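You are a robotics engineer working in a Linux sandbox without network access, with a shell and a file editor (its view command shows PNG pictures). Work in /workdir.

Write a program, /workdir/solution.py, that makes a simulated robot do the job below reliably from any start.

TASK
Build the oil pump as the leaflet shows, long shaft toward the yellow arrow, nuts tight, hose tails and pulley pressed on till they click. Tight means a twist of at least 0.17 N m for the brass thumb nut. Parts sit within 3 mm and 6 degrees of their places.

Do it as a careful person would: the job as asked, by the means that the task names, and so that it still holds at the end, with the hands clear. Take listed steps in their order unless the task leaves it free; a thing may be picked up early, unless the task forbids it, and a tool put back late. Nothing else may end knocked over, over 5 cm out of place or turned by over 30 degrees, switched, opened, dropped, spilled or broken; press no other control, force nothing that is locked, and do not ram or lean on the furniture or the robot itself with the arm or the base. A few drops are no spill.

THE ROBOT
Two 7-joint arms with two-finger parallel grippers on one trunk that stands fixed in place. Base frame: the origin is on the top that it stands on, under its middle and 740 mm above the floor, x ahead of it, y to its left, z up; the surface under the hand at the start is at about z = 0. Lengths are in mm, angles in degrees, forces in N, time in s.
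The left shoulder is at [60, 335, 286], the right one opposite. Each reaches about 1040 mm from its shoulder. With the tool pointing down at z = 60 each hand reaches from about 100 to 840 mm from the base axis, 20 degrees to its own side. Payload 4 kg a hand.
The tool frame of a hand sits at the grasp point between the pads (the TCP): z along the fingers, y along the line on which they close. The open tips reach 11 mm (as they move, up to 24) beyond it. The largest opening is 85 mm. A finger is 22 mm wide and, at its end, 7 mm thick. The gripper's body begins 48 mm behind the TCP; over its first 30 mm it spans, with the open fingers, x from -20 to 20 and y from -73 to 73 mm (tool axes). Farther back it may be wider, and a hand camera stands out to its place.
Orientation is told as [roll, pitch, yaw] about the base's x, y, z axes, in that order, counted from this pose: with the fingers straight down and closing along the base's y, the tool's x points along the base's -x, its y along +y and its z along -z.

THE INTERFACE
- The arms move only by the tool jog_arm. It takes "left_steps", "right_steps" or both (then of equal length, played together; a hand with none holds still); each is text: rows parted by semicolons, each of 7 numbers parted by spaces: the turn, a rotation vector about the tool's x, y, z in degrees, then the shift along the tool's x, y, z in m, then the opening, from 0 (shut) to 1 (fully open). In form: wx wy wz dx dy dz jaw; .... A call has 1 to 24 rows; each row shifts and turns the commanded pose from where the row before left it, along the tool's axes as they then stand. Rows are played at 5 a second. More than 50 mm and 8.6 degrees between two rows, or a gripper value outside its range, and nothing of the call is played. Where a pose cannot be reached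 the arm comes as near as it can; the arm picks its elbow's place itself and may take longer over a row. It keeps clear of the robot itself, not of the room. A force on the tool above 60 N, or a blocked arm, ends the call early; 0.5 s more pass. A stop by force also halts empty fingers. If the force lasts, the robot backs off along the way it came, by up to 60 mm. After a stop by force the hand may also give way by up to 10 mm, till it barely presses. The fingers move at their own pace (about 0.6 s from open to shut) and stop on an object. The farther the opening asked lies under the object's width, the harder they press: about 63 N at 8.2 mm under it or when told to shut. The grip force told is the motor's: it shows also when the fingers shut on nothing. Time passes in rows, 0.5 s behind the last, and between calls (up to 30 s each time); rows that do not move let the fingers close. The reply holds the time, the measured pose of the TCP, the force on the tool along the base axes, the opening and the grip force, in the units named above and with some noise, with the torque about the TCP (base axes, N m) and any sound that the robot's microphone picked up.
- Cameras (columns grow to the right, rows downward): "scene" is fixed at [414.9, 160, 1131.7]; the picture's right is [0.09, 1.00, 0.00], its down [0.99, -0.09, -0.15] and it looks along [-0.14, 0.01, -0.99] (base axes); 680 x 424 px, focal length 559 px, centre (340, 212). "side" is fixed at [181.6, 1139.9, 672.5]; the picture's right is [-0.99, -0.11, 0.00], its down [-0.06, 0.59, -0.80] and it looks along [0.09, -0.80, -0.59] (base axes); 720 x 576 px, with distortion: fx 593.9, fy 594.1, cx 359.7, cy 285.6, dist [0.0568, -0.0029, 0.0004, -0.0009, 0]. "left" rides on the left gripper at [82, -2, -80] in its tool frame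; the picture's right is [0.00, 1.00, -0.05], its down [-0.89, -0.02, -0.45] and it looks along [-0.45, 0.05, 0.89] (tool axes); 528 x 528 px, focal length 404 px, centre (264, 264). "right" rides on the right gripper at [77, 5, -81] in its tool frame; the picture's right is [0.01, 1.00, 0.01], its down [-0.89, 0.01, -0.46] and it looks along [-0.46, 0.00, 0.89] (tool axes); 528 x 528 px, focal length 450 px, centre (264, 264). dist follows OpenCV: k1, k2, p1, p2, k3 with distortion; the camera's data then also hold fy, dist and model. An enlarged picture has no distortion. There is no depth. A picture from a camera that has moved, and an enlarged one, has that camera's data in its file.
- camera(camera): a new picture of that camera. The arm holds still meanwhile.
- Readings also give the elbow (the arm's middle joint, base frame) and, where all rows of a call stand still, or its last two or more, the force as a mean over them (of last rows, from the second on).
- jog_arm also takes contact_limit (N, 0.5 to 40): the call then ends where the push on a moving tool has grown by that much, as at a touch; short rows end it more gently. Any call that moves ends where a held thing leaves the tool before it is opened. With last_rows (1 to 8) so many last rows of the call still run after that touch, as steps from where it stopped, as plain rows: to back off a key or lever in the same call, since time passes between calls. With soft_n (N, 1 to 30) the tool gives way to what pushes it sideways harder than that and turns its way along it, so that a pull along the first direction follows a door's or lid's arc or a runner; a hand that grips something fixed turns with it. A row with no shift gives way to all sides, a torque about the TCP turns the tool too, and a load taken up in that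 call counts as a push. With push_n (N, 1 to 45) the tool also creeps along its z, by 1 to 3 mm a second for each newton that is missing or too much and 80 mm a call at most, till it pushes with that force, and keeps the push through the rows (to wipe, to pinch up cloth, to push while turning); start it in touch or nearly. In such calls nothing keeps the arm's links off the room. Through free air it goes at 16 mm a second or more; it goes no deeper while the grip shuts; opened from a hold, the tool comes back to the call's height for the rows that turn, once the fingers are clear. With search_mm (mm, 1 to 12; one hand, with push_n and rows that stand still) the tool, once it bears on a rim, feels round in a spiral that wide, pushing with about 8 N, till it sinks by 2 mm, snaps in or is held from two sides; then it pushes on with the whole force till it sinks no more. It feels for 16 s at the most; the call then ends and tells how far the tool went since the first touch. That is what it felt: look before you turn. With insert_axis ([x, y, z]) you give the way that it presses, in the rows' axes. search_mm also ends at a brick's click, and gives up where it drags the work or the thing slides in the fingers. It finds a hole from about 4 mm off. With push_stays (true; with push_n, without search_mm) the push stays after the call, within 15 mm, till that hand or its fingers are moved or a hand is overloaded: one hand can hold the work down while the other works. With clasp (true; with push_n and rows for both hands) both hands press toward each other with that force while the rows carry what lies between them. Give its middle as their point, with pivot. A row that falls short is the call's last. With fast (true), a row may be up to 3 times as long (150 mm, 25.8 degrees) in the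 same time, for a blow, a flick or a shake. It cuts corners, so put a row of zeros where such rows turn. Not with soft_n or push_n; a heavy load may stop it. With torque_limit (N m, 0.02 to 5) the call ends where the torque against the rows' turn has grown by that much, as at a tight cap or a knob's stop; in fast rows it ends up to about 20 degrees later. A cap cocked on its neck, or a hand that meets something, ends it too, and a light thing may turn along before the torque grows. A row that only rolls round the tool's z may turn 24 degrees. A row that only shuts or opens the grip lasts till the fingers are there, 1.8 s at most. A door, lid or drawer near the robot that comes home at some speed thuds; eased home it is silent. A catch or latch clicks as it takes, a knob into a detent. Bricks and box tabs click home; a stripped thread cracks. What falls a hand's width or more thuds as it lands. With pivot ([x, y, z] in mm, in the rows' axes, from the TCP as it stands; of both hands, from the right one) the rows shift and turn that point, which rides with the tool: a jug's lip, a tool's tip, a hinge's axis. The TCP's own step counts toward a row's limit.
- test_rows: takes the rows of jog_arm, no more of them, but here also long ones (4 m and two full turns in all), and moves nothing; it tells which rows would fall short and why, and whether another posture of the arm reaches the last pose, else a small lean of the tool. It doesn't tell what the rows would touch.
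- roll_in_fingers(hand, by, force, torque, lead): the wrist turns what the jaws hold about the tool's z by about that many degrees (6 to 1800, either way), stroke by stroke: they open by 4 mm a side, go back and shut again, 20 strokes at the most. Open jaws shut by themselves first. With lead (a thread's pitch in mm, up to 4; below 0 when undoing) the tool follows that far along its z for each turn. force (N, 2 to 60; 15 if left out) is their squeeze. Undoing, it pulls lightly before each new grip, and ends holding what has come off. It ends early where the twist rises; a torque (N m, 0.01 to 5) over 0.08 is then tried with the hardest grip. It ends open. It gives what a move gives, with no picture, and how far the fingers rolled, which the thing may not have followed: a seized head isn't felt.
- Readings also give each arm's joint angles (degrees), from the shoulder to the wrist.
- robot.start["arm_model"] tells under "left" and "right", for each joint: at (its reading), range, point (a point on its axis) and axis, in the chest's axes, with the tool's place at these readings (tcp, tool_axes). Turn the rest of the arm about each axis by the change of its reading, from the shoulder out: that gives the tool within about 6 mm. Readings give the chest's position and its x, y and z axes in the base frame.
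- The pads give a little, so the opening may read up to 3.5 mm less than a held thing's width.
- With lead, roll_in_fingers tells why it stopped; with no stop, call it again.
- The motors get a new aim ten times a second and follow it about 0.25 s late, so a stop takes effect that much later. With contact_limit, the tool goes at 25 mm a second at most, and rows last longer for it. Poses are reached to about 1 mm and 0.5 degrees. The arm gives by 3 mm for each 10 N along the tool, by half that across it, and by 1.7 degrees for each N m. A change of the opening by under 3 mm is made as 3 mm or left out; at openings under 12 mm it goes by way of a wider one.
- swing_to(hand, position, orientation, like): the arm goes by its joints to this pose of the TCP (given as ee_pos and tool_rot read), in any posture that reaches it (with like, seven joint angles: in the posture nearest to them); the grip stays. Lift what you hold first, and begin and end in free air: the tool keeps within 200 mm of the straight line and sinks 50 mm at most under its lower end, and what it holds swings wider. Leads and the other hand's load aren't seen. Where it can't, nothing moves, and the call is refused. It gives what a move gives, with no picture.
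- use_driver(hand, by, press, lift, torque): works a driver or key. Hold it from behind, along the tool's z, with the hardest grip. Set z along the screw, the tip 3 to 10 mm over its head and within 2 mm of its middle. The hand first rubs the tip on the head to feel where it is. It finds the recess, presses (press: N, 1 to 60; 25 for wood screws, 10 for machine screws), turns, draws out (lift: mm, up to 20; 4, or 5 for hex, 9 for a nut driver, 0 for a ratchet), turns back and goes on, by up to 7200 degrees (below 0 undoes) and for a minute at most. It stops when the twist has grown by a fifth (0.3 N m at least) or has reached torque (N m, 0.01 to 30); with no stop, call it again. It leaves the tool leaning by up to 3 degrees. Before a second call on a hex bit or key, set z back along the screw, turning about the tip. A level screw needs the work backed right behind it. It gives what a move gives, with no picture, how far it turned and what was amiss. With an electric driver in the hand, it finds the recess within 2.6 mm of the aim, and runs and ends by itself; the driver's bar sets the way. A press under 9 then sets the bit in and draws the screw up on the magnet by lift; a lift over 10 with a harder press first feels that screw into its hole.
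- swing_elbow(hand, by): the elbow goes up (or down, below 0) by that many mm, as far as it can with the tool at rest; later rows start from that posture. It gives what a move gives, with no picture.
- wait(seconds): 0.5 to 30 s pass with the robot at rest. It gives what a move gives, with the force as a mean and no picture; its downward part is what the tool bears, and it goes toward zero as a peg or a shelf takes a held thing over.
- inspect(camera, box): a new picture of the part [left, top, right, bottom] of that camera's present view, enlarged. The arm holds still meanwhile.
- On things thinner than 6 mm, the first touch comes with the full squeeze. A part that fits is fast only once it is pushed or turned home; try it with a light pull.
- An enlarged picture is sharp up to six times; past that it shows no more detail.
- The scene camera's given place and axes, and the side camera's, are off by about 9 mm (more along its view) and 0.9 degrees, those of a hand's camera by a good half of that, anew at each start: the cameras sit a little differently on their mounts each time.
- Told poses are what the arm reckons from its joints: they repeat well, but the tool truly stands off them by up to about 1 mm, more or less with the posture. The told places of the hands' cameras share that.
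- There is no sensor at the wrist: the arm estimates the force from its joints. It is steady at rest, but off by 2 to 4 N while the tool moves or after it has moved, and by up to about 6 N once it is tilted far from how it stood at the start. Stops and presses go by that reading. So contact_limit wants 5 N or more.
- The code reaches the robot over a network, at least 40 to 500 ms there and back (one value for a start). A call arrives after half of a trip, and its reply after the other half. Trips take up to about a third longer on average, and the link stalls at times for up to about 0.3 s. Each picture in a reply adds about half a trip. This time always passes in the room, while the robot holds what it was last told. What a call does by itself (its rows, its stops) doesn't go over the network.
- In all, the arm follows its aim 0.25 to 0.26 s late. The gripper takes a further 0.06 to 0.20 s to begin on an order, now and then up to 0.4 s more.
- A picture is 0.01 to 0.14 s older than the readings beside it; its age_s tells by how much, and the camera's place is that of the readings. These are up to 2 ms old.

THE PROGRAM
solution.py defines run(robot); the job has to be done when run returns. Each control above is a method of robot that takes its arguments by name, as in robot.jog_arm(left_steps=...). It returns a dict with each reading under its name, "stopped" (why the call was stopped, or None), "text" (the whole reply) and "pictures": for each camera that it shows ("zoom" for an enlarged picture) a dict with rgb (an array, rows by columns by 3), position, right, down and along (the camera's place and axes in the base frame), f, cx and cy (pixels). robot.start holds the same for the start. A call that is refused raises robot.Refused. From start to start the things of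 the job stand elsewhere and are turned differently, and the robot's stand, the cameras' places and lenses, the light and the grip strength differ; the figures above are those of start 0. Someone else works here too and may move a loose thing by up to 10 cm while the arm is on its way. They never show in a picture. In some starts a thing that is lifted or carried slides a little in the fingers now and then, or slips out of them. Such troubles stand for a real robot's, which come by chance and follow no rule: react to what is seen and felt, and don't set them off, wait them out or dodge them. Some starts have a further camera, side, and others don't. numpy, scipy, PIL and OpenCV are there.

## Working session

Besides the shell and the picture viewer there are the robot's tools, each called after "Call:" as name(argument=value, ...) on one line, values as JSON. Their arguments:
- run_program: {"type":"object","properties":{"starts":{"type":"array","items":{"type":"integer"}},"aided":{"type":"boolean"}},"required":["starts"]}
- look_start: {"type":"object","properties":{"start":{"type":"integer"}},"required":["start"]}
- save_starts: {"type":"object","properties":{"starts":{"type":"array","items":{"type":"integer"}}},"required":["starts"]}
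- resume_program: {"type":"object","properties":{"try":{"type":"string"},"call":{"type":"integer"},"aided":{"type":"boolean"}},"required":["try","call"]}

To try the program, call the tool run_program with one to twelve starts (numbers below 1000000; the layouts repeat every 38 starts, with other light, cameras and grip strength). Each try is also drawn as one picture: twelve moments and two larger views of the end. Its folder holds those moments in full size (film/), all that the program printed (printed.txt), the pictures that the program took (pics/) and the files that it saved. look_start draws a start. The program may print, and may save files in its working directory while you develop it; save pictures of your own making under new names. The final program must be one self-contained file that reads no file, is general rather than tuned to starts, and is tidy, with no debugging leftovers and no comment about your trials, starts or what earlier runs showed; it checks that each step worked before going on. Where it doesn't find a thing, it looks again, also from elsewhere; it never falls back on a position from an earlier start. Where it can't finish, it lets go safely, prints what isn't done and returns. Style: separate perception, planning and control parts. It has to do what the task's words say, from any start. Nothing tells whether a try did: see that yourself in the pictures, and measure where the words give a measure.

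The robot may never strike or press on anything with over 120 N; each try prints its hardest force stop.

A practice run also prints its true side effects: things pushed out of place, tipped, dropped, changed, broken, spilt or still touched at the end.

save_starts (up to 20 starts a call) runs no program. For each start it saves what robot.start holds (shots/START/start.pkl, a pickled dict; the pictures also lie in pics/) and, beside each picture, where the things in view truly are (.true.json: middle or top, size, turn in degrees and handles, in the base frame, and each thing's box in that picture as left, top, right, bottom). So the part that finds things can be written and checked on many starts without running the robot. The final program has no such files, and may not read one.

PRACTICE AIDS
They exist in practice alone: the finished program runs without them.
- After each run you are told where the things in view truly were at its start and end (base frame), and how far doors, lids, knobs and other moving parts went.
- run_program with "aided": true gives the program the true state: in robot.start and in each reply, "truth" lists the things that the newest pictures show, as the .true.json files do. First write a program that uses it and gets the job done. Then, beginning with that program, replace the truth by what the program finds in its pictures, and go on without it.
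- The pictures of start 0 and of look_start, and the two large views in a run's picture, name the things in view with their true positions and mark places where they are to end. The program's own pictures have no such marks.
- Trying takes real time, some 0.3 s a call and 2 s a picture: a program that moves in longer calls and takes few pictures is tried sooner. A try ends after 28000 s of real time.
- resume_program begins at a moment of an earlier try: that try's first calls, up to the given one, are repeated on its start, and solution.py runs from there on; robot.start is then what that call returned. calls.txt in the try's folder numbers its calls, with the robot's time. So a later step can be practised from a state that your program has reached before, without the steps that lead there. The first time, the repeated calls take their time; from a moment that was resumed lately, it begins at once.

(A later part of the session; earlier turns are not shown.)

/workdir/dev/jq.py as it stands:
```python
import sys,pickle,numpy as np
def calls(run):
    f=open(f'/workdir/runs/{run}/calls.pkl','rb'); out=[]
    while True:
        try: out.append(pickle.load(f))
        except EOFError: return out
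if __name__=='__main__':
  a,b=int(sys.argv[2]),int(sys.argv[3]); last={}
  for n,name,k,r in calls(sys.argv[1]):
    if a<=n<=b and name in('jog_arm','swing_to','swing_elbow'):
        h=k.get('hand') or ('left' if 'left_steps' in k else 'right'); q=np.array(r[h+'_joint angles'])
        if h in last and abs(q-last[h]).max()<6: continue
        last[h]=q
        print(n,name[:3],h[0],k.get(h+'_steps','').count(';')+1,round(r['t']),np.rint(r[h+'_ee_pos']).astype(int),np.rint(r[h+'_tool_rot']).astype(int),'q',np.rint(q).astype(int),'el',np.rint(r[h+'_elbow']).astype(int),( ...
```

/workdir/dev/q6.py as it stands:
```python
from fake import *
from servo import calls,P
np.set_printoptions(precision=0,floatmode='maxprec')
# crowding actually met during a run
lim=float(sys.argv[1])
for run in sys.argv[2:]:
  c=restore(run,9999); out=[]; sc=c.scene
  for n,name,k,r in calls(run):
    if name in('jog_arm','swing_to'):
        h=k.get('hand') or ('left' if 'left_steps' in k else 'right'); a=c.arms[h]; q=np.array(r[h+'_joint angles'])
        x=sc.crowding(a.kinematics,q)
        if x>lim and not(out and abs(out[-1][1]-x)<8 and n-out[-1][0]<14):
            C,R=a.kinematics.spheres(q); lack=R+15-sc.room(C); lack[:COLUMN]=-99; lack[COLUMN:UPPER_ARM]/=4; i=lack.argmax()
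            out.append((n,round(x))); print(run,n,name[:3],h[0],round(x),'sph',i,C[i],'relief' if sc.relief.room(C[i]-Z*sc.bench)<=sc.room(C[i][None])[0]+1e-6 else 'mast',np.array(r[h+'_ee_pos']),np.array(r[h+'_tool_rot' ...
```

Call:
run_program(starts=[1055,1056,1058,1059,1061,1028,1031,1037,1050,1057,1060,1062])

```text
start 1055: the program ran to its end; ended at 1459 s after 696 calls; force stops 0; side effects: none; picture: runs/025_start1055/film.png
truly, at the start (base frame, mm): gear case middle [331.0, 181.0, 8.0], turned -30.0 degrees; pump cover middle [518.0, 326.0, 11.0], turned -116.0 degrees; long shaft gear middle [148.0, -33.0, 41.0], turned -23.0 degrees; short shaft gear middle [201.0, -121.0, 21.0], turned 112.0 degrees; bronze bush middle [404.0, -60.0, 5.0], turned 21.0 degrees; dowel pin middle [275.0, -331.0, 25.0], turned -110.0 degrees; bronze bush middle [154.0, -322.0, 5.0], turned -43.0 degrees; dowel pin middle [281.0, -375.0, 25.0], turned 37.0 degrees; hose tail middle [185.0, -199.0, 6.0], turned -112.0 degrees; hose tail middle [415.0, -183.0, 6.0], turned 56.0 degrees; brass thumb nut middle [286.0, 307.0, 9.0], turned 99.0 degrees; brass thumb nut middle [105.0, 60.0, 9.0], turned -87.0 degrees; brass thumb nut middle [213.0, 304.0, 9.0], turned 138.0 degrees; brass thumb nut middle [374.0, 387.0, 9.0], turned -49.0 degrees; belt pulley middle [412.0, -398.0, 6.0], turned -86.0 degrees; oil pump leaflet middle [602.0, -136.0, 134.0], turned -83.0 degrees
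truly, at the end (base frame, mm): gear case middle [307.0, -38.0, 42.0], turned 89.0 degrees; pump cover middle [307.0, -38.0, 64.0], turned -91.0 degrees; long shaft gear middle [307.0, -20.0, 61.0], turned -99.0 degrees; short shaft gear middle [306.0, -55.0, 41.0], turned 79.0 degrees; bronze bush middle [307.0, -20.0, 25.0], turned -92.0 degrees; dowel pin middle [308.0, 13.0, 39.0], turned -97.0 degrees; dowel pin middle [305.0, -89.0, 39.0], turned 81.0 degrees; hose tail middle [338.0, -38.0, 75.0], turned -61.0 degrees; hose tail middle [275.0, -37.0, 75.0], turned 59.0 degrees; brass thumb nut middle [339.0, -88.0, 72.0], turned -88.0 degrees; brass thumb nut middle [272.0, -86.0, 72.0], turned -86.0 degrees; brass thumb nut middle [341.0, 10.0, 72.0], turned -130.0 degrees; brass thumb nut middle [274.0, 12.0, 72.0], turned 4.0 degrees; belt pulley middle [307.0, -20.0, 100.0], turned -42.0 degrees; jerrycan cap middle [566.0, -650.0, 188.0], turned -87.0 degrees; small jerrycan middle [604.0, -648.0, 108.0], turned -87.0 degrees
Trying again: the brass thumb nut slipped out of the fingers.
Trying again: the hose tail slipped out of the fingers.
The oil pump is built.

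start 1056: the program ran to its end; ended at 1525 s after 735 calls; force stops 0; side effects: none; picture: runs/025_start1056/film.png
truly, at the start (base frame, mm): gear case middle [63.0, 154.0, 1.0], turned 56.0 degrees; pump cover middle [378.0, 227.0, 4.0], turned -72.0 degrees; long shaft gear middle [238.0, 20.0, 33.0], turned 84.0 degrees; short shaft gear middle [209.0, -105.0, 13.0], turned 21.0 degrees; bronze bush middle [349.0, 345.0, -2.0], turned 39.0 degrees; dowel pin middle [328.0, -290.0, 17.0], turned 14.0 degrees; bronze bush middle [449.0, 342.0, -2.0], turned 152.0 degrees; dowel pin middle [322.0, -333.0, 17.0], turned 67.0 degrees; hose tail middle [445.0, 64.0, -1.0], turned 101.0 degrees; hose tail middle [456.0, -259.0, -1.0], turned -69.0 degrees; brass thumb nut middle [201.0, 396.0, 1.0], turned 163.0 degrees; brass thumb nut middle [594.0, -304.0, 1.0], turned 112.0 degrees; brass thumb nut middle [255.0, 175.0, 1.0], turned -13.0 degrees; brass thumb nut middle [225.0, 69.0, 1.0], turned -165.0 degrees; belt pulley middle [424.0, -56.0, -1.0], turned -84.0 degrees; oil pump leaflet middle [593.0, -42.0, 119.0], turned -92.0 degrees
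truly, at the end (base frame, mm): gear case middle [303.0, 13.0, 34.0], turned 91.0 degrees; pump cover middle [304.0, 13.0, 56.0], turned -89.0 degrees; long shaft gear middle [303.0, 30.0, 53.0], turned -36.0 degrees; short shaft gear middle [304.0, -5.0, 34.0], turned 164.0 degrees; bronze bush middle [304.0, -5.0, 17.0], turned 14.0 degrees; dowel pin middle [305.0, -38.0, 31.0], turned 178.0 degrees; bronze bush middle [303.0, 30.0, 17.0], turned 137.0 degrees; dowel pin middle [302.0, 63.0, 31.0], turned -107.0 degrees; hose tail middle [335.0, 14.0, 66.0], turned -118.0 degrees; hose tail middle [273.0, 12.0, 66.0], turned -58.0 degrees; brass thumb nut middle [272.0, -37.0, 64.0], turned -85.0 degrees; brass thumb nut middle [335.0, 62.0, 64.0], turned 48.0 degrees; brass thumb nut middle [269.0, 60.0, 64.0], turned -92.0 degrees; brass thumb nut middle [337.0, -35.0, 64.0], turned 13.0 degrees; belt pulley middle [303.0, 30.0, 91.0], turned 52.0 degrees; small jerrycan middle [655.0, -517.0, 101.0], turned -14.0 degrees
Trying again: the dowel pin slipped out of the fingers.
Trying again: the dowel pin slipped out of the fingers.
Trying again: the brass thumb nut was not gripped.
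Trying again: the hose tail slipped out of the fingers.
The oil pump is built.

start 1058: the program ran to its end; ended at 1262 s after 636 calls; force stops 0; side effects: none; picture: runs/025_start1058/film.png
truly, at the start (base frame, mm): gear case middle [309.0, 282.0, 7.0], turned 176.0 degrees; pump cover middle [164.0, 144.0, 10.0], turned -172.0 degrees; long shaft gear middle [321.0, -161.0, 48.0], turned -145.0 degrees; short shaft gear middle [538.0, -416.0, 20.0], turned 50.0 degrees; bronze bush middle [361.0, -469.0, 4.0], turned 70.0 degrees; dowel pin middle [251.0, -375.0, 24.0], turned -18.0 degrees; bronze bush middle [446.0, -95.0, 4.0], turned 70.0 degrees; dowel pin middle [243.0, -418.0, 24.0], turned -10.0 degrees; hose tail middle [159.0, -261.0, 6.0], turned 58.0 degrees; hose tail middle [416.0, -390.0, 6.0], turned -54.0 degrees; brass thumb nut middle [211.0, -16.0, 8.0], turned -93.0 degrees; brass thumb nut middle [248.0, 44.0, 8.0], turned -144.0 degrees; brass thumb nut middle [321.0, 365.0, 8.0], turned -88.0 degrees; brass thumb nut middle [174.0, 280.0, 8.0], turned -53.0 degrees; belt pulley middle [421.0, -178.0, 5.0], turned 101.0 degrees; oil pump leaflet middle [617.0, -106.0, 123.0], turned -97.0 degrees
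truly, at the end (base frame, mm): gear case middle [300.0, -66.0, 41.0], turned -84.0 degrees; pump cover middle [300.0, -67.0, 63.0], turned -85.0 degrees; long shaft gear middle [298.0, -49.0, 60.0], turned -175.0 degrees; short shaft gear middle [302.0, -84.0, 41.0], turned 132.0 degrees; bronze bush middle [301.0, -84.0, 24.0], turned 73.0 degrees; dowel pin middle [295.0, -16.0, 38.0], turned 32.0 degrees; bronze bush middle [298.0, -49.0, 24.0], turned 68.0 degrees; dowel pin middle [305.0, -117.0, 38.0], turned 41.0 degrees; hose tail middle [269.0, -70.0, 73.0], turned 36.0 degrees; hose tail middle [331.0, -64.0, 73.0], turned 65.0 degrees; brass thumb nut middle [262.0, -21.0, 71.0], turned 157.0 degrees; brass thumb nut middle [328.0, -15.0, 71.0], turned 130.0 degrees; brass thumb nut middle [338.0, -112.0, 71.0], turned -163.0 degrees; brass thumb nut middle [272.0, -118.0, 71.0], turned -26.0 degrees; belt pulley middle [298.0, -49.0, 99.0], turned 121.0 degrees; parts block middle [282.0, -336.0, 6.0], turned -101.0 degrees
The oil pump is built.

start 1059: the program ran to its end; ended at 1829 s after 820 calls; force stops 0; side effects: none; picture: runs/025_start1059/film.png
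truly, at the start (base frame, mm): gear case middle [254.0, 135.0, 6.0], turned -12.0 degrees; pump cover middle [385.0, 361.0, 9.0], turned 106.0 degrees; long shaft gear middle [126.0, -503.0, 38.0], turned -36.0 degrees; short shaft gear middle [369.0, -62.0, 18.0], turned 84.0 degrees; bronze bush middle [224.0, -330.0, 3.0], turned 40.0 degrees; dowel pin middle [286.0, -361.0, 22.0], turned 103.0 degrees; bronze bush middle [417.0, -349.0, 3.0], turned -22.0 degrees; dowel pin middle [284.0, -404.0, 22.0], turned -7.0 degrees; hose tail middle [488.0, -255.0, 4.0], turned 138.0 degrees; hose tail middle [411.0, -155.0, 4.0], turned 34.0 degrees; brass thumb nut middle [310.0, 205.0, 6.0], turned -25.0 degrees; brass thumb nut middle [152.0, 260.0, 6.0], turned -143.0 degrees; brass thumb nut middle [473.0, 54.0, 6.0], turned -50.0 degrees; brass thumb nut middle [160.0, 52.0, 6.0], turned 48.0 degrees; belt pulley middle [90.0, -153.0, 4.0], turned -153.0 degrees; oil pump leaflet middle [627.0, -135.0, 122.0], turned -84.0 degrees
truly, at the end (base frame, mm): gear case middle [306.0, -89.0, 38.0], turned 93.0 degrees; pump cover middle [307.0, -89.0, 61.0], turned -87.0 degrees; long shaft gear middle [306.0, -72.0, 58.0], turned 77.0 degrees; short shaft gear middle [307.0, -106.0, 38.0], turned 20.0 degrees; dowel pin middle [304.0, -40.0, 35.0], turned 151.0 degrees; bronze bush middle [306.0, -72.0, 22.0], turned 60.0 degrees; dowel pin middle [309.0, -138.0, 35.0], turned 26.0 degrees; hose tail middle [337.0, -88.0, 70.0], turned 99.0 degrees; hose tail middle [276.0, -91.0, 70.0], turned -43.0 degrees; brass thumb nut middle [272.0, -43.0, 68.0], turned -10.0 degrees; brass thumb nut middle [336.0, -40.0, 68.0], turned 163.0 degrees; brass thumb nut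 middle [277.0, -138.0, 68.0], turned 118.0 degrees; brass thumb nut middle [341.0, -135.0, 68.0], turned 26.0 degrees; belt pulley middle [306.0, -72.0, 95.0], turned -15.0 degrees; jerrycan cap middle [649.0, -688.0, 186.0], turned -89.0 degrees
Trying again: the hose tail was not gripped.
Trying again: the hose tail was not gripped.
Trying again: the hose tail slipped out of the fingers.
The oil pump is built.

start 1061: the program ran to its end; ended at 1606 s after 680 calls; force stops 0; side effects: none; picture: runs/025_start1061/film.png
truly, at the start (base frame, mm): gear case middle [351.0, 594.0, 4.0], turned 82.0 degrees; pump cover middle [460.0, 332.0, 7.0], turned -87.0 degrees; long shaft gear middle [160.0, 28.0, 37.0], turned -125.0 degrees; short shaft gear middle [387.0, -84.0, 17.0], turned -85.0 degrees; bronze bush middle [454.0, 111.0, 1.0], turned 89.0 degrees; dowel pin middle [204.0, -195.0, 21.0], turned -129.0 degrees; bronze bush middle [207.0, 104.0, 1.0], turned 30.0 degrees; dowel pin middle [195.0, -238.0, 21.0], turned 22.0 degrees; hose tail middle [438.0, 26.0, 3.0], turned -34.0 degrees; hose tail middle [71.0, -228.0, 3.0], turned 35.0 degrees; brass thumb nut middle [180.0, -332.0, 5.0], turned 97.0 degrees; brass thumb nut middle [83.0, 209.0, 5.0], turned -127.0 degrees; brass thumb nut middle [330.0, 322.0, 5.0], turned -148.0 degrees; brass thumb nut middle [305.0, 249.0, 5.0], turned 138.0 degrees; belt pulley middle [493.0, -147.0, 2.0], turned -5.0 degrees; oil pump leaflet middle [637.0, 155.0, 137.0], turned -97.0 degrees
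truly, at the end (base frame, mm): gear case middle [320.0, 76.0, 38.0], turned -96.0 degrees; pump cover middle [320.0, 76.0, 61.0], turned -96.0 degrees; long shaft gear middle [322.0, 94.0, 58.0], turned -86.0 degrees; short shaft gear middle [318.0, 58.0, 38.0], turned -52.0 degrees; bronze bush middle [322.0, 94.0, 21.0], turned -143.0 degrees; dowel pin middle [326.0, 128.0, 35.0], turned -135.0 degrees; bronze bush middle [318.0, 58.0, 21.0], turned 53.0 degrees; dowel pin middle [314.0, 25.0, 35.0], turned 31.0 degrees; hose tail middle [352.0, 73.0, 72.0], turned 53.0 degrees; hose tail middle [289.0, 80.0, 72.0], turned 23.0 degrees; brass thumb nut middle [281.0, 31.0, 69.0], turned -53.0 degrees; brass thumb nut middle [359.0, 122.0, 69.0], turned 61.0 degrees; brass thumb nut middle [348.0, 23.0, 69.0], turned -85.0 degrees; brass thumb nut middle [292.0, 130.0, 69.0], turned -120.0 degrees; belt pulley middle [322.0, 94.0, 97.0], turned 79.0 degrees; small jerrycan middle [565.0, -531.0, 104.0], turned -23.0 degrees
Trying again: the brass thumb nut was not gripped.
The oil pump is built.

start 1028: the program ran to its end; ended at 1571 s after 703 calls; force stops 0; side effects: none; picture: runs/025_start1028/film.png
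truly, at the start (base frame, mm): gear case middle [239.0, 207.0, 1.0], turned 151.0 degrees; pump cover middle [424.0, 362.0, 4.0], turned 93.0 degrees; long shaft gear middle [372.0, -153.0, 33.0], turned 144.0 degrees; short shaft gear middle [126.0, 78.0, 13.0], turned 66.0 degrees; bronze bush middle [416.0, 32.0, -2.0], turned 84.0 degrees; dowel pin middle [230.0, -322.0, 17.0], turned 89.0 degrees; bronze bush middle [110.0, 271.0, -2.0], turned -133.0 degrees; dowel pin middle [228.0, -365.0, 17.0], turned 67.0 degrees; hose tail middle [129.0, -3.0, -1.0], turned -149.0 degrees; hose tail middle [316.0, -471.0, -1.0], turned -98.0 degrees; brass thumb nut middle [185.0, 448.0, 1.0], turned 118.0 degrees; brass thumb nut middle [416.0, -196.0, 1.0], turned -126.0 degrees; brass thumb nut middle [227.0, -95.0, 9.0], turned 122.0 degrees; brass thumb nut middle [210.0, 337.0, 1.0], turned 116.0 degrees; belt pulley middle [364.0, 204.0, -1.0], turned -104.0 degrees; oil pump leaflet middle [590.0, -14.0, 124.0], turned -81.0 degrees
truly, at the end (base frame, mm): gear case middle [271.0, -24.0, 34.0], turned -90.0 degrees; pump cover middle [271.0, -24.0, 56.0], turned -90.0 degrees; long shaft gear middle [271.0, -7.0, 53.0], turned -157.0 degrees; short shaft gear middle [271.0, -42.0, 34.0], turned -78.0 degrees; bronze bush middle [271.0, -7.0, 17.0], turned 131.0 degrees; dowel pin middle [271.0, 26.0, 31.0], turned 58.0 degrees; dowel pin middle [271.0, -74.0, 31.0], turned -53.0 degrees; hose tail middle [302.0, -24.0, 66.0], turned 61.0 degrees; hose tail middle [240.0, -24.0, 66.0], turned -165.0 degrees; brass thumb nut middle [238.0, -72.0, 63.0], turned 22.0 degrees; brass thumb nut middle [238.0, 24.0, 63.0], turned 139.0 degrees; brass thumb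 nut middle [303.0, -72.0, 63.0], turned -60.0 degrees; brass thumb nut middle [303.0, 24.0, 63.0], turned 103.0 degrees; belt pulley middle [271.0, -7.0, 91.0], turned -44.0 degrees; jerrycan cap middle [595.0, -593.0, 181.0], turned -29.0 degrees; small jerrycan middle [613.0, -559.0, 101.0], turned -29.0 degrees
The oil pump is built.

start 1031: the program ran to its end; ended at 1551 s after 664 calls; force stops 0; side effects: none; picture: runs/025_start1031/film.png
truly, at the start (base frame, mm): gear case middle [70.0, -174.0, 8.0], turned -11.0 degrees; pump cover middle [132.0, 164.0, 11.0], turned 32.0 degrees; long shaft gear middle [475.0, -156.0, 40.0], turned -31.0 degrees; short shaft gear middle [677.0, -286.0, 20.0], turned 143.0 degrees; bronze bush middle [182.0, -226.0, 5.0], turned 140.0 degrees; dowel pin middle [675.0, -456.0, 24.0], turned -154.0 degrees; bronze bush middle [498.0, -533.0, 5.0], turned -32.0 degrees; dowel pin middle [713.0, -479.0, 24.0], turned -61.0 degrees; hose tail middle [753.0, -283.0, 6.0], turned -166.0 degrees; hose tail middle [798.0, -356.0, 6.0], turned 84.0 degrees; brass thumb nut middle [141.0, 17.0, 8.0], turned -10.0 degrees; brass thumb nut middle [281.0, -307.0, 8.0], turned 128.0 degrees; brass thumb nut middle [300.0, -364.0, 8.0], turned -87.0 degrees; brass thumb nut middle [323.0, -94.0, 8.0], turned 141.0 degrees; belt pulley middle [637.0, -235.0, 6.0], turned -174.0 degrees; oil pump leaflet middle [629.0, -15.0, 139.0], turned -36.0 degrees
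truly, at the end (base frame, mm): gear case middle [433.0, -242.0, 41.0], turned 142.0 degrees; pump cover middle [433.0, -242.0, 64.0], turned -38.0 degrees; long shaft gear middle [420.0, -231.0, 61.0], turned -39.0 degrees; short shaft gear middle [447.0, -253.0, 41.0], turned -164.0 degrees; bronze bush middle [447.0, -253.0, 24.0], turned 133.0 degrees; dowel pin middle [393.0, -210.0, 38.0], turned -177.0 degrees; bronze bush middle [420.0, -231.0, 24.0], turned 65.0 degrees; dowel pin middle [473.0, -274.0, 38.0], turned -100.0 degrees; hose tail middle [414.0, -267.0, 74.0], turned -82.0 degrees; hose tail middle [453.0, -217.0, 74.0], turned 112.0 degrees; brass thumb nut middle [492.0, -246.0, 71.0], turned 107.0 degrees; brass thumb nut middle [415.0, -186.0, 71.0], turned -147.0 degrees; brass thumb nut middle [451.0, -299.0, 71.0], turned 60.0 degrees; brass thumb nut middle [374.0, -238.0, 71.0], turned -88.0 degrees; belt pulley middle [420.0, -231.0, 99.0], turned -52.0 degrees
The oil pump is built.

start 1037: the program ran to its end; ended at 1668 s after 735 calls; force stops 0; side effects: none; picture: runs/025_start1037/film.png
truly, at the start (base frame, mm): gear case middle [315.0, 274.0, 1.0], turned 88.0 degrees; pump cover middle [6.0, 177.0, 4.0], turned -177.0 degrees; long shaft gear middle [343.0, -11.0, 33.0], turned 46.0 degrees; short shaft gear middle [94.0, 51.0, 14.0], turned -95.0 degrees; bronze bush middle [340.0, 184.0, -2.0], turned -138.0 degrees; dowel pin middle [161.0, -300.0, 17.0], turned -14.0 degrees; bronze bush middle [32.0, -201.0, -2.0], turned -80.0 degrees; dowel pin middle [155.0, -342.0, 17.0], turned -107.0 degrees; hose tail middle [154.0, -35.0, 2.0], turned -125.0 degrees; hose tail middle [266.0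, -110.0, 7.0], turned 175.0 degrees; brass thumb nut middle [163.0, 222.0, 2.0], turned 121.0 degrees; brass thumb nut middle [97.0, -55.0, 2.0], turned -135.0 degrees; brass thumb nut middle [278.0, -337.0, 2.0], turned 154.0 degrees; brass thumb nut middle [278.0, 152.0, 2.0], turned -69.0 degrees; belt pulley middle [314.0, -178.0, -1.0], turned 77.0 degrees; jerrycan cap middle [529.0, -605.0, 182.0], turned -14.0 degrees
truly, at the end (base frame, mm): gear case middle [217.0, -35.0, 33.0], turned -92.0 degrees; pump cover middle [217.0, -35.0, 55.0], turned -92.0 degrees; long shaft gear middle [217.0, -18.0, 52.0], turned 126.0 degrees; short shaft gear middle [216.0, -52.0, 33.0], turned -109.0 degrees; bronze bush middle [218.0, -18.0, 17.0], turned -154.0 degrees; dowel pin middle [219.0, 14.0, 30.0], turned -31.0 degrees; bronze bush middle [216.0, -52.0, 17.0], turned -138.0 degrees; dowel pin middle [215.0, -84.0, 30.0], turned -35.0 degrees; hose tail middle [247.0, -36.0, 65.0], turned 43.0 degrees; hose tail middle [187.0, -34.0, 65.0], turned 28.0 degrees; brass thumb nut middle [247.0, -83.0, 62.0], turned -173.0 degrees; brass thumb nut middle [183.0, -80.0, 62.0], turned 129.0 degrees; brass thumb nut middle [251.0, 11.0, 62.0], turned -80.0 degrees; brass thumb nut middle [187.0, 14.0, 62.0], turned -152.0 degrees; belt pulley middle [217.0, -18.0, 89.0], turned 74.0 degrees; jerrycan cap middle [529.0, -605.0, 182.0], turned -14.0 degrees
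Trying again: the brass thumb nut was not gripped.
Trying again: no hose tail was within reach.
Trying again: no hose tail was within reach.
The oil pump is built.

start 1050: the program ran to its end; ended at 1469 s after 667 calls; force stops 0; side effects: none; picture: runs/025_start1050/film.png
truly, at the start (base frame, mm): gear case middle [189.0, 351.0, 2.0], turned 3.0 degrees; pump cover middle [328.0, 322.0, 5.0], turned 78.0 degrees; long shaft gear middle [147.0, 162.0, 8.0], turned 125.0 degrees; short shaft gear middle [89.0, 13.0, 15.0], turned -77.0 degrees; bronze bush middle [249.0, -68.0, -1.0], turned -82.0 degrees; dowel pin middle [213.0, -256.0, 18.0], turned -89.0 degrees; bronze bush middle [373.0, -73.0, -1.0], turned -88.0 degrees; dowel pin middle [214.0, -299.0, 18.0], turned -89.0 degrees; hose tail middle [394.0, -32.0, 0.0], turned 163.0 degrees; hose tail middle [405.0, -320.0, 0.0], turned 42.0 degrees; brass thumb nut middle [447.0, 327.0, 3.0], turned -151.0 degrees; brass thumb nut middle [581.0, 355.0, 3.0], turned 73.0 degrees; brass thumb nut middle [106.0, 136.0, 3.0], turned 11.0 degrees; brass thumb nut middle [242.0, 434.0, 3.0], turned -111.0 degrees; belt pulley middle [409.0, 34.0, 0.0], turned -21.0 degrees; oil pump leaflet middle [598.0, 49.0, 125.0], turned -85.0 degrees
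truly, at the end (base frame, mm): gear case middle [283.0, 82.0, 35.0], turned -95.0 degrees; pump cover middle [283.0, 83.0, 57.0], turned -95.0 degrees; long shaft gear middle [285.0, 100.0, 54.0], turned 74.0 degrees; short shaft gear middle [282.0, 65.0, 35.0], turned -102.0 degrees; bronze bush middle [282.0, 65.0, 18.0], turned -60.0 degrees; dowel pin middle [288.0, 132.0, 32.0], turned -63.0 degrees; bronze bush middle [285.0, 100.0, 18.0], turned -106.0 degrees; dowel pin middle [279.0, 33.0, 32.0], turned -94.0 degrees; hose tail middle [314.0, 80.0, 67.0], turned 55.0 degrees; hose tail middle [253.0, 85.0, 67.0], turned -125.0 degrees; brass thumb nut middle [311.0, 32.0, 64.0], turned 180.0 degrees; brass thumb nut middle [255.0, 133.0, 64.0], turned 113.0 degrees; brass thumb nut middle [320.0, 127.0, 64.0], turned -79.0 degrees; brass thumb nut middle [247.0, 38.0, 64.0], turned -69.0 degrees; belt pulley middle [285.0, 100.0, 92.0], turned -11.0 degrees; jerrycan cap middle [546.0, -535.0, 183.0], turned -75.0 degrees
The oil pump is built.

start 1057: the program ran to its end; ended at 1726 s after 717 calls; force stops 0; side effects: none; picture: runs/025_start1057/film.png
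truly, at the start (base frame, mm): gear case middle [287.0, 96.0, 6.0], turned -157.0 degrees; pump cover middle [399.0, -41.0, 8.0], turned 9.0 degrees; long shaft gear middle [71.0, -434.0, 36.0], turned -87.0 degrees; short shaft gear middle [333.0, -274.0, 18.0], turned -180.0 degrees; bronze bush middle [392.0, -203.0, 3.0], turned 21.0 degrees; dowel pin middle [229.0, -513.0, 21.0], turned -26.0 degrees; bronze bush middle [250.0, 252.0, 3.0], turned -176.0 degrees; dowel pin middle [221.0, -554.0, 21.0], turned -84.0 degrees; hose tail middle [378.0, -557.0, 4.0], turned -82.0 degrees; hose tail middle [419.0, -280.0, 4.0], turned 11.0 degrees; brass thumb nut middle [129.0, 64.0, 6.0], turned 85.0 degrees; brass thumb nut middle [364.0, -498.0, 6.0], turned -125.0 degrees; brass thumb nut middle [89.0, -108.0, 6.0], turned 128.0 degrees; brass thumb nut middle [384.0, -332.0, 6.0], turned -91.0 degrees; belt pulley middle [396.0, -407.0, 4.0], turned -118.0 degrees; oil pump leaflet middle [579.0, -270.0, 125.0], turned -98.0 degrees
truly, at the end (base frame, mm): gear case middle [275.0, -221.0, 37.0], turned -95.0 degrees; pump cover middle [275.0, -221.0, 59.0], turned -95.0 degrees; long shaft gear middle [276.0, -205.0, 56.0], turned 30.0 degrees; short shaft gear middle [273.0, -238.0, 37.0], turned 123.0 degrees; bronze bush middle [276.0, -205.0, 21.0], turned 63.0 degrees; dowel pin middle [271.0, -269.0, 34.0], turned 29.0 degrees; bronze bush middle [273.0, -238.0, 21.0], turned -124.0 degrees; dowel pin middle [279.0, -173.0, 34.0], turned 61.0 degrees; hose tail middle [245.0, -219.0, 68.0], turned 100.0 degrees; hose tail middle [304.0, -224.0, 68.0], turned 55.0 degrees; brass thumb nut middle [239.0, -265.0, 66.0], turned -164.0 degrees;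 brass thumb nut middle [247.0, -172.0, 66.0], turned 46.0 degrees; brass thumb nut middle [310.0, -178.0, 66.0], turned -87.0 degrees; brass thumb nut middle [302.0, -270.0, 66.0], turned 60.0 degrees; belt pulley middle [276.0, -205.0, 92.0], turned 72.0 degrees; parts block middle [259.0, -477.0, 5.0], turned -101.0 degrees
The oil pump is built.

start 1060: the program ran to its end; ended at 1468 s after 663 calls; force stops 0; side effects: none; picture: runs/025_start1060/film.png
truly, at the start (base frame, mm): gear case middle [458.0, -162.0, 1.0], turned -116.0 degrees; pump cover middle [282.0, -233.0, 4.0], turned 22.0 degrees; long shaft gear middle [427.0, 112.0, 34.0], turned 165.0 degrees; short shaft gear middle [928.0, -184.0, 14.0], turned 72.0 degrees; bronze bush middle [830.0, 115.0, -2.0], turned 145.0 degrees; dowel pin middle [817.0, -30.0, 18.0], turned 4.0 degrees; bronze bush middle [697.0, 150.0, -2.0], turned -3.0 degrees; dowel pin middle [862.0, -27.0, 18.0], turned 4.0 degrees; hose tail middle [523.0, 133.0, 0.0], turned 1.0 degrees; hose tail middle [659.0, -174.0, 0.0], turned 84.0 degrees; brass thumb nut middle [484.0, 54.0, 2.0], turned -75.0 degrees; brass thumb nut middle [285.0, 191.0, 2.0], turned 38.0 degrees; brass thumb nut middle [281.0, 137.0, 2.0], turned 113.0 degrees; brass thumb nut middle [129.0, -131.0, 2.0], turned -48.0 degrees; belt pulley middle [628.0, 149.0, -1.0], turned -120.0 degrees; oil pump leaflet middle [536.0, 313.0, 126.0], turned 2.0 degrees
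truly, at the end (base frame, mm): gear case middle [520.0, -10.0, 35.0], turned -175.0 degrees; pump cover middle [520.0, -10.0, 58.0], turned 5.0 degrees; long shaft gear middle [502.0, -12.0, 55.0], turned 154.0 degrees; short shaft gear middle [538.0, -8.0, 35.0], turned -163.0 degrees; bronze bush middle [538.0, -8.0, 18.0], turned 130.0 degrees; dowel pin middle [469.0, -14.0, 32.0], turned -52.0 degrees; bronze bush middle [502.0, -11.0, 18.0], turned -71.0 degrees; dowel pin middle [572.0, -5.0, 32.0], turned 8.0 degrees; hose tail middle [518.0, 22.0, 69.0], turned 169.0 degrees; hose tail middle [523.0, -42.0, 69.0], turned -161.0 degrees; brass thumb nut middle [468.0, 20.0, 66.0], turned -178.0 degrees; brass thumb nut middle [573.0, -40.0, 66.0], turned 55.0 degrees; brass thumb nut middle [473.0, -47.0, 66.0], turned 173.0 degrees; brass thumb nut middle [567.0, 28.0, 66.0], turned -95.0 degrees; belt pulley middle [502.0, -12.0, 94.0], turned 170.0 degrees; oil pump leaflet middle [536.0, 313.0, 126.0], turned 2.0 degrees
The oil pump is built.

start 1062: the program ran to its end; ended at 1368 s after 675 calls; force stops 0; side effects: none; picture: runs/025_start1062/film.png
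truly, at the start (base frame, mm): gear case middle [95.0, 178.0, 7.0], turned -56.0 degrees; pump cover middle [447.0, 249.0, 10.0], turned -57.0 degrees; long shaft gear middle [289.0, 97.0, 46.0], turned -20.0 degrees; short shaft gear middle [374.0, -402.0, 19.0], turned -95.0 degrees; bronze bush middle [364.0, -218.0, 4.0], turned -109.0 degrees; dowel pin middle [240.0, -278.0, 23.0], turned -19.0 degrees; bronze bush middle [338.0, -158.0, 4.0], turned -167.0 degrees; dowel pin middle [238.0, -321.0, 23.0], turned -132.0 degrees; hose tail middle [444.0, -49.0, 5.0], turned 26.0 degrees; hose tail middle [142.0, -335.0, 5.0], turned 37.0 degrees; brass thumb nut middle [183.0, -263.0, 7.0], turned 21.0 degrees; brass thumb nut middle [358.0, 473.0, 7.0], turned -66.0 degrees; brass thumb nut middle [446.0, 116.0, 7.0], turned -10.0 degrees; brass thumb nut middle [223.0, 147.0, 7.0], turned -50.0 degrees; belt pulley middle [376.0, 128.0, 5.0], turned -31.0 degrees; oil pump leaflet middle [602.0, -110.0, 138.0], turned -95.0 degrees
truly, at the end (base frame, mm): gear case middle [296.0, 13.0, 40.0], turned -92.0 degrees; pump cover middle [296.0, 13.0, 62.0], turned -92.0 degrees; long shaft gear middle [296.0, 31.0, 59.0], turned -44.0 degrees; short shaft gear middle [295.0, -4.0, 39.0], turned 23.0 degrees; bronze bush middle [296.0, 31.0, 23.0], turned -60.0 degrees; dowel pin middle [297.0, 63.0, 36.0], turned -51.0 degrees; bronze bush middle [295.0, -4.0, 23.0], turned 132.0 degrees; dowel pin middle [294.0, -36.0, 36.0], turned -103.0 degrees; hose tail middle [265.0, 14.0, 72.0], turned -46.0 degrees; hose tail middle [326.0, 13.0, 72.0], turned -62.0 degrees; brass thumb nut middle [262.0, -33.0, 69.0], turned -93.0 degrees; brass thumb nut middle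 [330.0, 61.0, 69.0], turned 131.0 degrees; brass thumb nut middle [264.0, 62.0, 69.0], turned -63.0 degrees; brass thumb nut middle [327.0, -35.0, 69.0], turned -120.0 degrees; belt pulley middle [296.0, 31.0, 96.0], turned 13.0 degrees; small jerrycan middle [589.0, -587.0, 107.0], turned -33.0 degrees
The oil pump is built.
```

```bash
cd /workdir && export OMP_NUM_THREADS=1 && cat dev/audit.py | head -60 && python3 dev/audit.py $(ls runs | grep ^025)
```

```text
from jq import *
import re
for run in sys.argv[1:]:
    C=calls(run); odd=[]; nuts=[]; cur=''; q3=0; Fm=0; snaps=0
    L=open(f'/workdir/runs/{run}/log.txt').read()
    marks={int(a):b for a,b in re.findall(r'#(\d+) ===== (\w+)',L)}
    for n,name,k,r in C:
        if n-1 in marks and cur: nuts.append(cur); cur=''
        if name not in('jog_arm','swing_to'): continue
        h=k.get('hand') or ('left' if 'left_steps' in k else 'right'); s=r['stopped'] or ''
        F=np.linalg.norm(r[h+'_force']); M=np.linalg.norm(r[h+'_moment']); Fm=max(Fm,F); q3=max(q3,abs(r[h+'_joint angles'][2])); snaps+='snap' in r['text'].partition('heard:')[2]
        R=np.array([[float(x) for x in w.split()] for w in k[h+'_steps'].split(';')]) if name=='jog_arm' else np.ones((9,7))
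        if 'torque_limit' in k:
            slow=abs(R[0,2])<2.1; cur+=('T%.2f'%k['torque_limit'] if s else 'x') if slow else 's' if s else '.'
        elif s and 'as was asked' not in s: odd.append((n,s[:70]))
        if 'out of reach' in r['text']: odd.append((n,r['text'].split('out of reach')[1][35:130].split('\n')[0]))
        if np.abs(R[:,3:6]).sum()>0.03 and 'contact_limit' not in k and len(R)!=24 and (F>7.5 or M>1.0): odd.append((n,'F%.0f M%.1f'%(F,M)))
        for w in ('crack','lean','block'):
            if w in r['text']: odd.append((n,w))
    print(run,'calls',n,'Fmax %.0f q3 %.0f snaps %d'%(Fm,q3,snaps),'nuts',nuts)
    print('   odd',odd)
    print('  ',' | '.join(re.sub(r'\s+',' ',x) for x in re.findall(r'#\d+ (?:REFUSED.{0,40}|lowered False.*|PRINT Try.*|PRINT Stop.*|HOOK|put down)',L)).replace('PRINT Trying again: the ',''))
    print('   felt',re.findall(r'felt rise (-?\d+\.?\d?)',L),'low',[(int(a),b,float(c)) for a,b,c in re.findall(r'#(\d+) (held True|seated|recognise|pump).*score (.*)',L) if float(c)<.42])
025_start1028 calls 703 Fmax 43 q3 42 snaps 3 nuts ['..........sT0.28T0.28', '..........sT0.28T0.28', '..........sT0.28T0.28', '..............sT0.28T0.28']
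   odd []
   #501 put down | #596 put down | #641 put down
   felt ['1.1', '-0.1', '0.8', '0.1'] low []
025_start1031 calls 664 Fmax 36 q3 38 snaps 3 nuts ['...........sT0.28T0.28', '...........sT0.28T0.28', '...........sT0.28T0.28', '...........sT0.28T0.28']
   odd []
   #486 put down | #601 put down | #625 REFUSED swing_to it found no way there; nothing
   felt ['0.8', '-0.3', '-0.1', '-0.0'] low []
025_start1037 calls 735 Fmax 47 q3 39 snaps 3 nuts ['...........sT0.28T0.28', '.........sT0.28T0.28', '..........sT0.28T0.28', '.........sT0.28T0.28']
   odd [(366, ' row 3 (row 3: joint 4 at its end (1 is at the shoulder); short by 32.0 mm and 0.0 degrees)')]
   #171 lowered False [-52.71 0.82 -1.62] | #365 brass thumb nut was not gripped. | #449 put down | #533 put down | #610 put down | #651 PRINT Trying again: no hose tail was within reach. | #663 PRINT Trying again: no hose tail was within reach. | #679 put down
   felt ['0.8', '0.1', '-0.1', '-0.1'] low []
025_start1050 calls 667 Fmax 48 q3 38 snaps 3 nuts ['..........sT0.28T0.28', '..........sT0.28T0.28', '............sxsT0.28T0.28', '..........sT0.28T0.28']
   odd []
   #207 put down | #503 put down | #613 put down
   felt ['0.2', '0.7', '-0.0', '-0.3'] low []
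025_start1055 calls 696 Fmax 37 q3 46 snaps 3 nuts ['.........sT0.28T0.28', '.........sT0.28T0.28', '.........sT0.28T0.28', '.........sT0.28T0.28']
   odd [(481, 'stopped in row 4 (right hand): the held thing left the tool; the comma'), (598, 'F6 M1.1'), (600, 'stopped (right hand): the held thing left the tool; the commanded pose')]
   #482 brass thumb nut slipped out of the fingers. | #501 put down | #582 put down | #601 hose tail slipped out of the fingers. | #640 put down
   felt ['-0.3', '0.5', '0.0', '0.5'] low []
025_start1056 calls 735 Fmax 42 q3 39 snaps 3 nuts ['.........sT0.28T0.28', '.........sT0.28T0.28', '.........sT0.28T0.28', '.........sT0.28T0.28']
   odd [(134, 'stopped in row 9 (left hand): the held thing left the tool; the comman'), (153, 'stopped (right hand): the held thing left the tool; the commanded pose'), (679, 'stopped in row 4 (right hand): the held thing left the tool; the comma')]
   #135 dowel pin slipped out of the fingers. | #154 dowel pin slipped out of the fingers. | #175 put down | #349 brass thumb nut was not gripped. | #557 put down | #660 put down | #680 hose tail slipped out of the fingers.
   felt ['-0.6', '0.5', '-0.0', '-0.3'] low []
025_start1057 calls 717 Fmax 47 q3 39 snaps 3 nuts ['...........sT0.28T0.28', '.....sx....sx.sT0.28T0.28', '...........sT0.28T0.28', '...........sT0.28T0.28']
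   odd []
   #606 put down | #653 put down
   felt ['0.2', '-0.1', '0.7', '-0.4'] low []
025_start1058 calls 636 Fmax 48 q3 39 snaps 3 nuts ['........sT0.28T0.28', '........sT0.28T0.28', '........sT0.28xsT0.28T0.28', '........sT0.28T0.28']
   odd []
   #212 lowered False [ 16.73 -0.28 -10.84] | #461 put down | #574 put down | #595 REFUSED swing_to it found no way there; nothing
   felt ['-0.2', '-0.2', '-0.3', '-0.1', '0.5'] low [(554, 'seated', 0.413), (633, 'pump', 0.409)]
025_start1059 calls 820 Fmax 43 q3 62 snaps 3 nuts ['........sT0.28T0.28', '.....sx...sT0.28xsT0.28T0.28', '........sT0.28T0.28', '........sT0.28T0.28']
   odd [(747, 'stopped (left hand): the held thing left the tool; the commanded pose ')]
   #419 put down | #552 hose tail was not gripped. | #570 put down | #612 hose tail was not gripped. | #748 hose tail slipped out of the fingers. | #762 put down
   felt ['0.1', '-0.4', '-0.2', '-0.2'] low []
025_start1060 calls 663 Fmax 43 q3 39 snaps 3 nuts ['......sx....sT0.28T0.28', '..........sT0.28T0.28', '.....sx.....sT0.28T0.28', 'sx.........sT0.28T0.28']
   odd []
   #269 REFUSED swing_to it found no way there; nothing | #605 put down
   felt ['0.6', '0.8', '-0.1', '0.8'] low [(273, 'pump', 0.0)]
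025_start1061 calls 680 Fmax 36 q3 39 snaps 3 nuts ['.........sT0.28T0.28', '.....sx....sT0.28T0.28', '.........sT0.28T0.28', '.........sT0.28T0.28']
   odd []
   #258 brass thumb nut was not gripped. | #408 put down | #486 put down | #573 put down | #621 put down
   felt ['0.1', '-0.1', '-0.0', '-0.0', '0.6'] low [(667, 'pump', 0.417), (679, 'pump', 0.38)]
025_start1062 calls 675 Fmax 37 q3 57 snaps 3 nuts ['..........sT0.28T0.28', '..........sT0.28T0.28', '..........sT0.28T0.28', '.............sT0.28T0.28']
   odd []
   #477 put down | #570 put down | #590 REFUSED swing_to it found no way there; nothing | #622 put down
   felt ['-0.3', '-0.2', '-0.2', '-0.2', '0.3'] low []
```

```bash
cd /workdir && export OMP_NUM_THREADS=1 && python3 dev/q6.py 25 $(ls runs | grep ^025) 2>&1 | cut -c1-220 | tail -50
```

```text
025_start1037 662 jog l 26 sph 25 [104. -39. 117.] mast [133. -31.  32.] [  0. -20.  14.]
025_start1055 100 swi r 52 sph 23 [ 252. -491.  280.] relief [ 191. -386.  189.] [  0. -45. 120.]
025_start1055 103 jog r 44 sph 23 [ 238. -469.  159.] relief [ 178. -364.   68.] [  0. -45. 120.]
025_start1055 108 jog r 26 sph 23 [ 219. -434.  261.] relief [ 159. -329.  170.] [  0. -45. 120.]
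025_start1056 488 jog r 26 sph 25 [ 596. -310.  170.] relief [ 595. -309.   80.] [  0.  -0. 105.]
025_start1056 657 jog l 27 sph 26 [436.  82.  65.] relief [441.  78.  21.] [ -5.   5. 101.]
025_start1059 489 jog l 25 sph 26 [474.  54.  75.] relief [473.  53.  30.] [  -0.   -0. -120.]
025_start1060 263 jog l 43 sph 27 [ 279. -226.   24.] relief [ 278. -225.   23.] [  0.  30. 112.]
025_start1060 266 jog l 33 sph 27 [ 279. -225.   49.] relief [ 279. -225.   48.] [  0.  30. 112.]
025_start1060 267 jog l 43 sph 27 [ 279. -225.  217.] relief [ 278. -225.  217.] [  0.  30. 112.]
```

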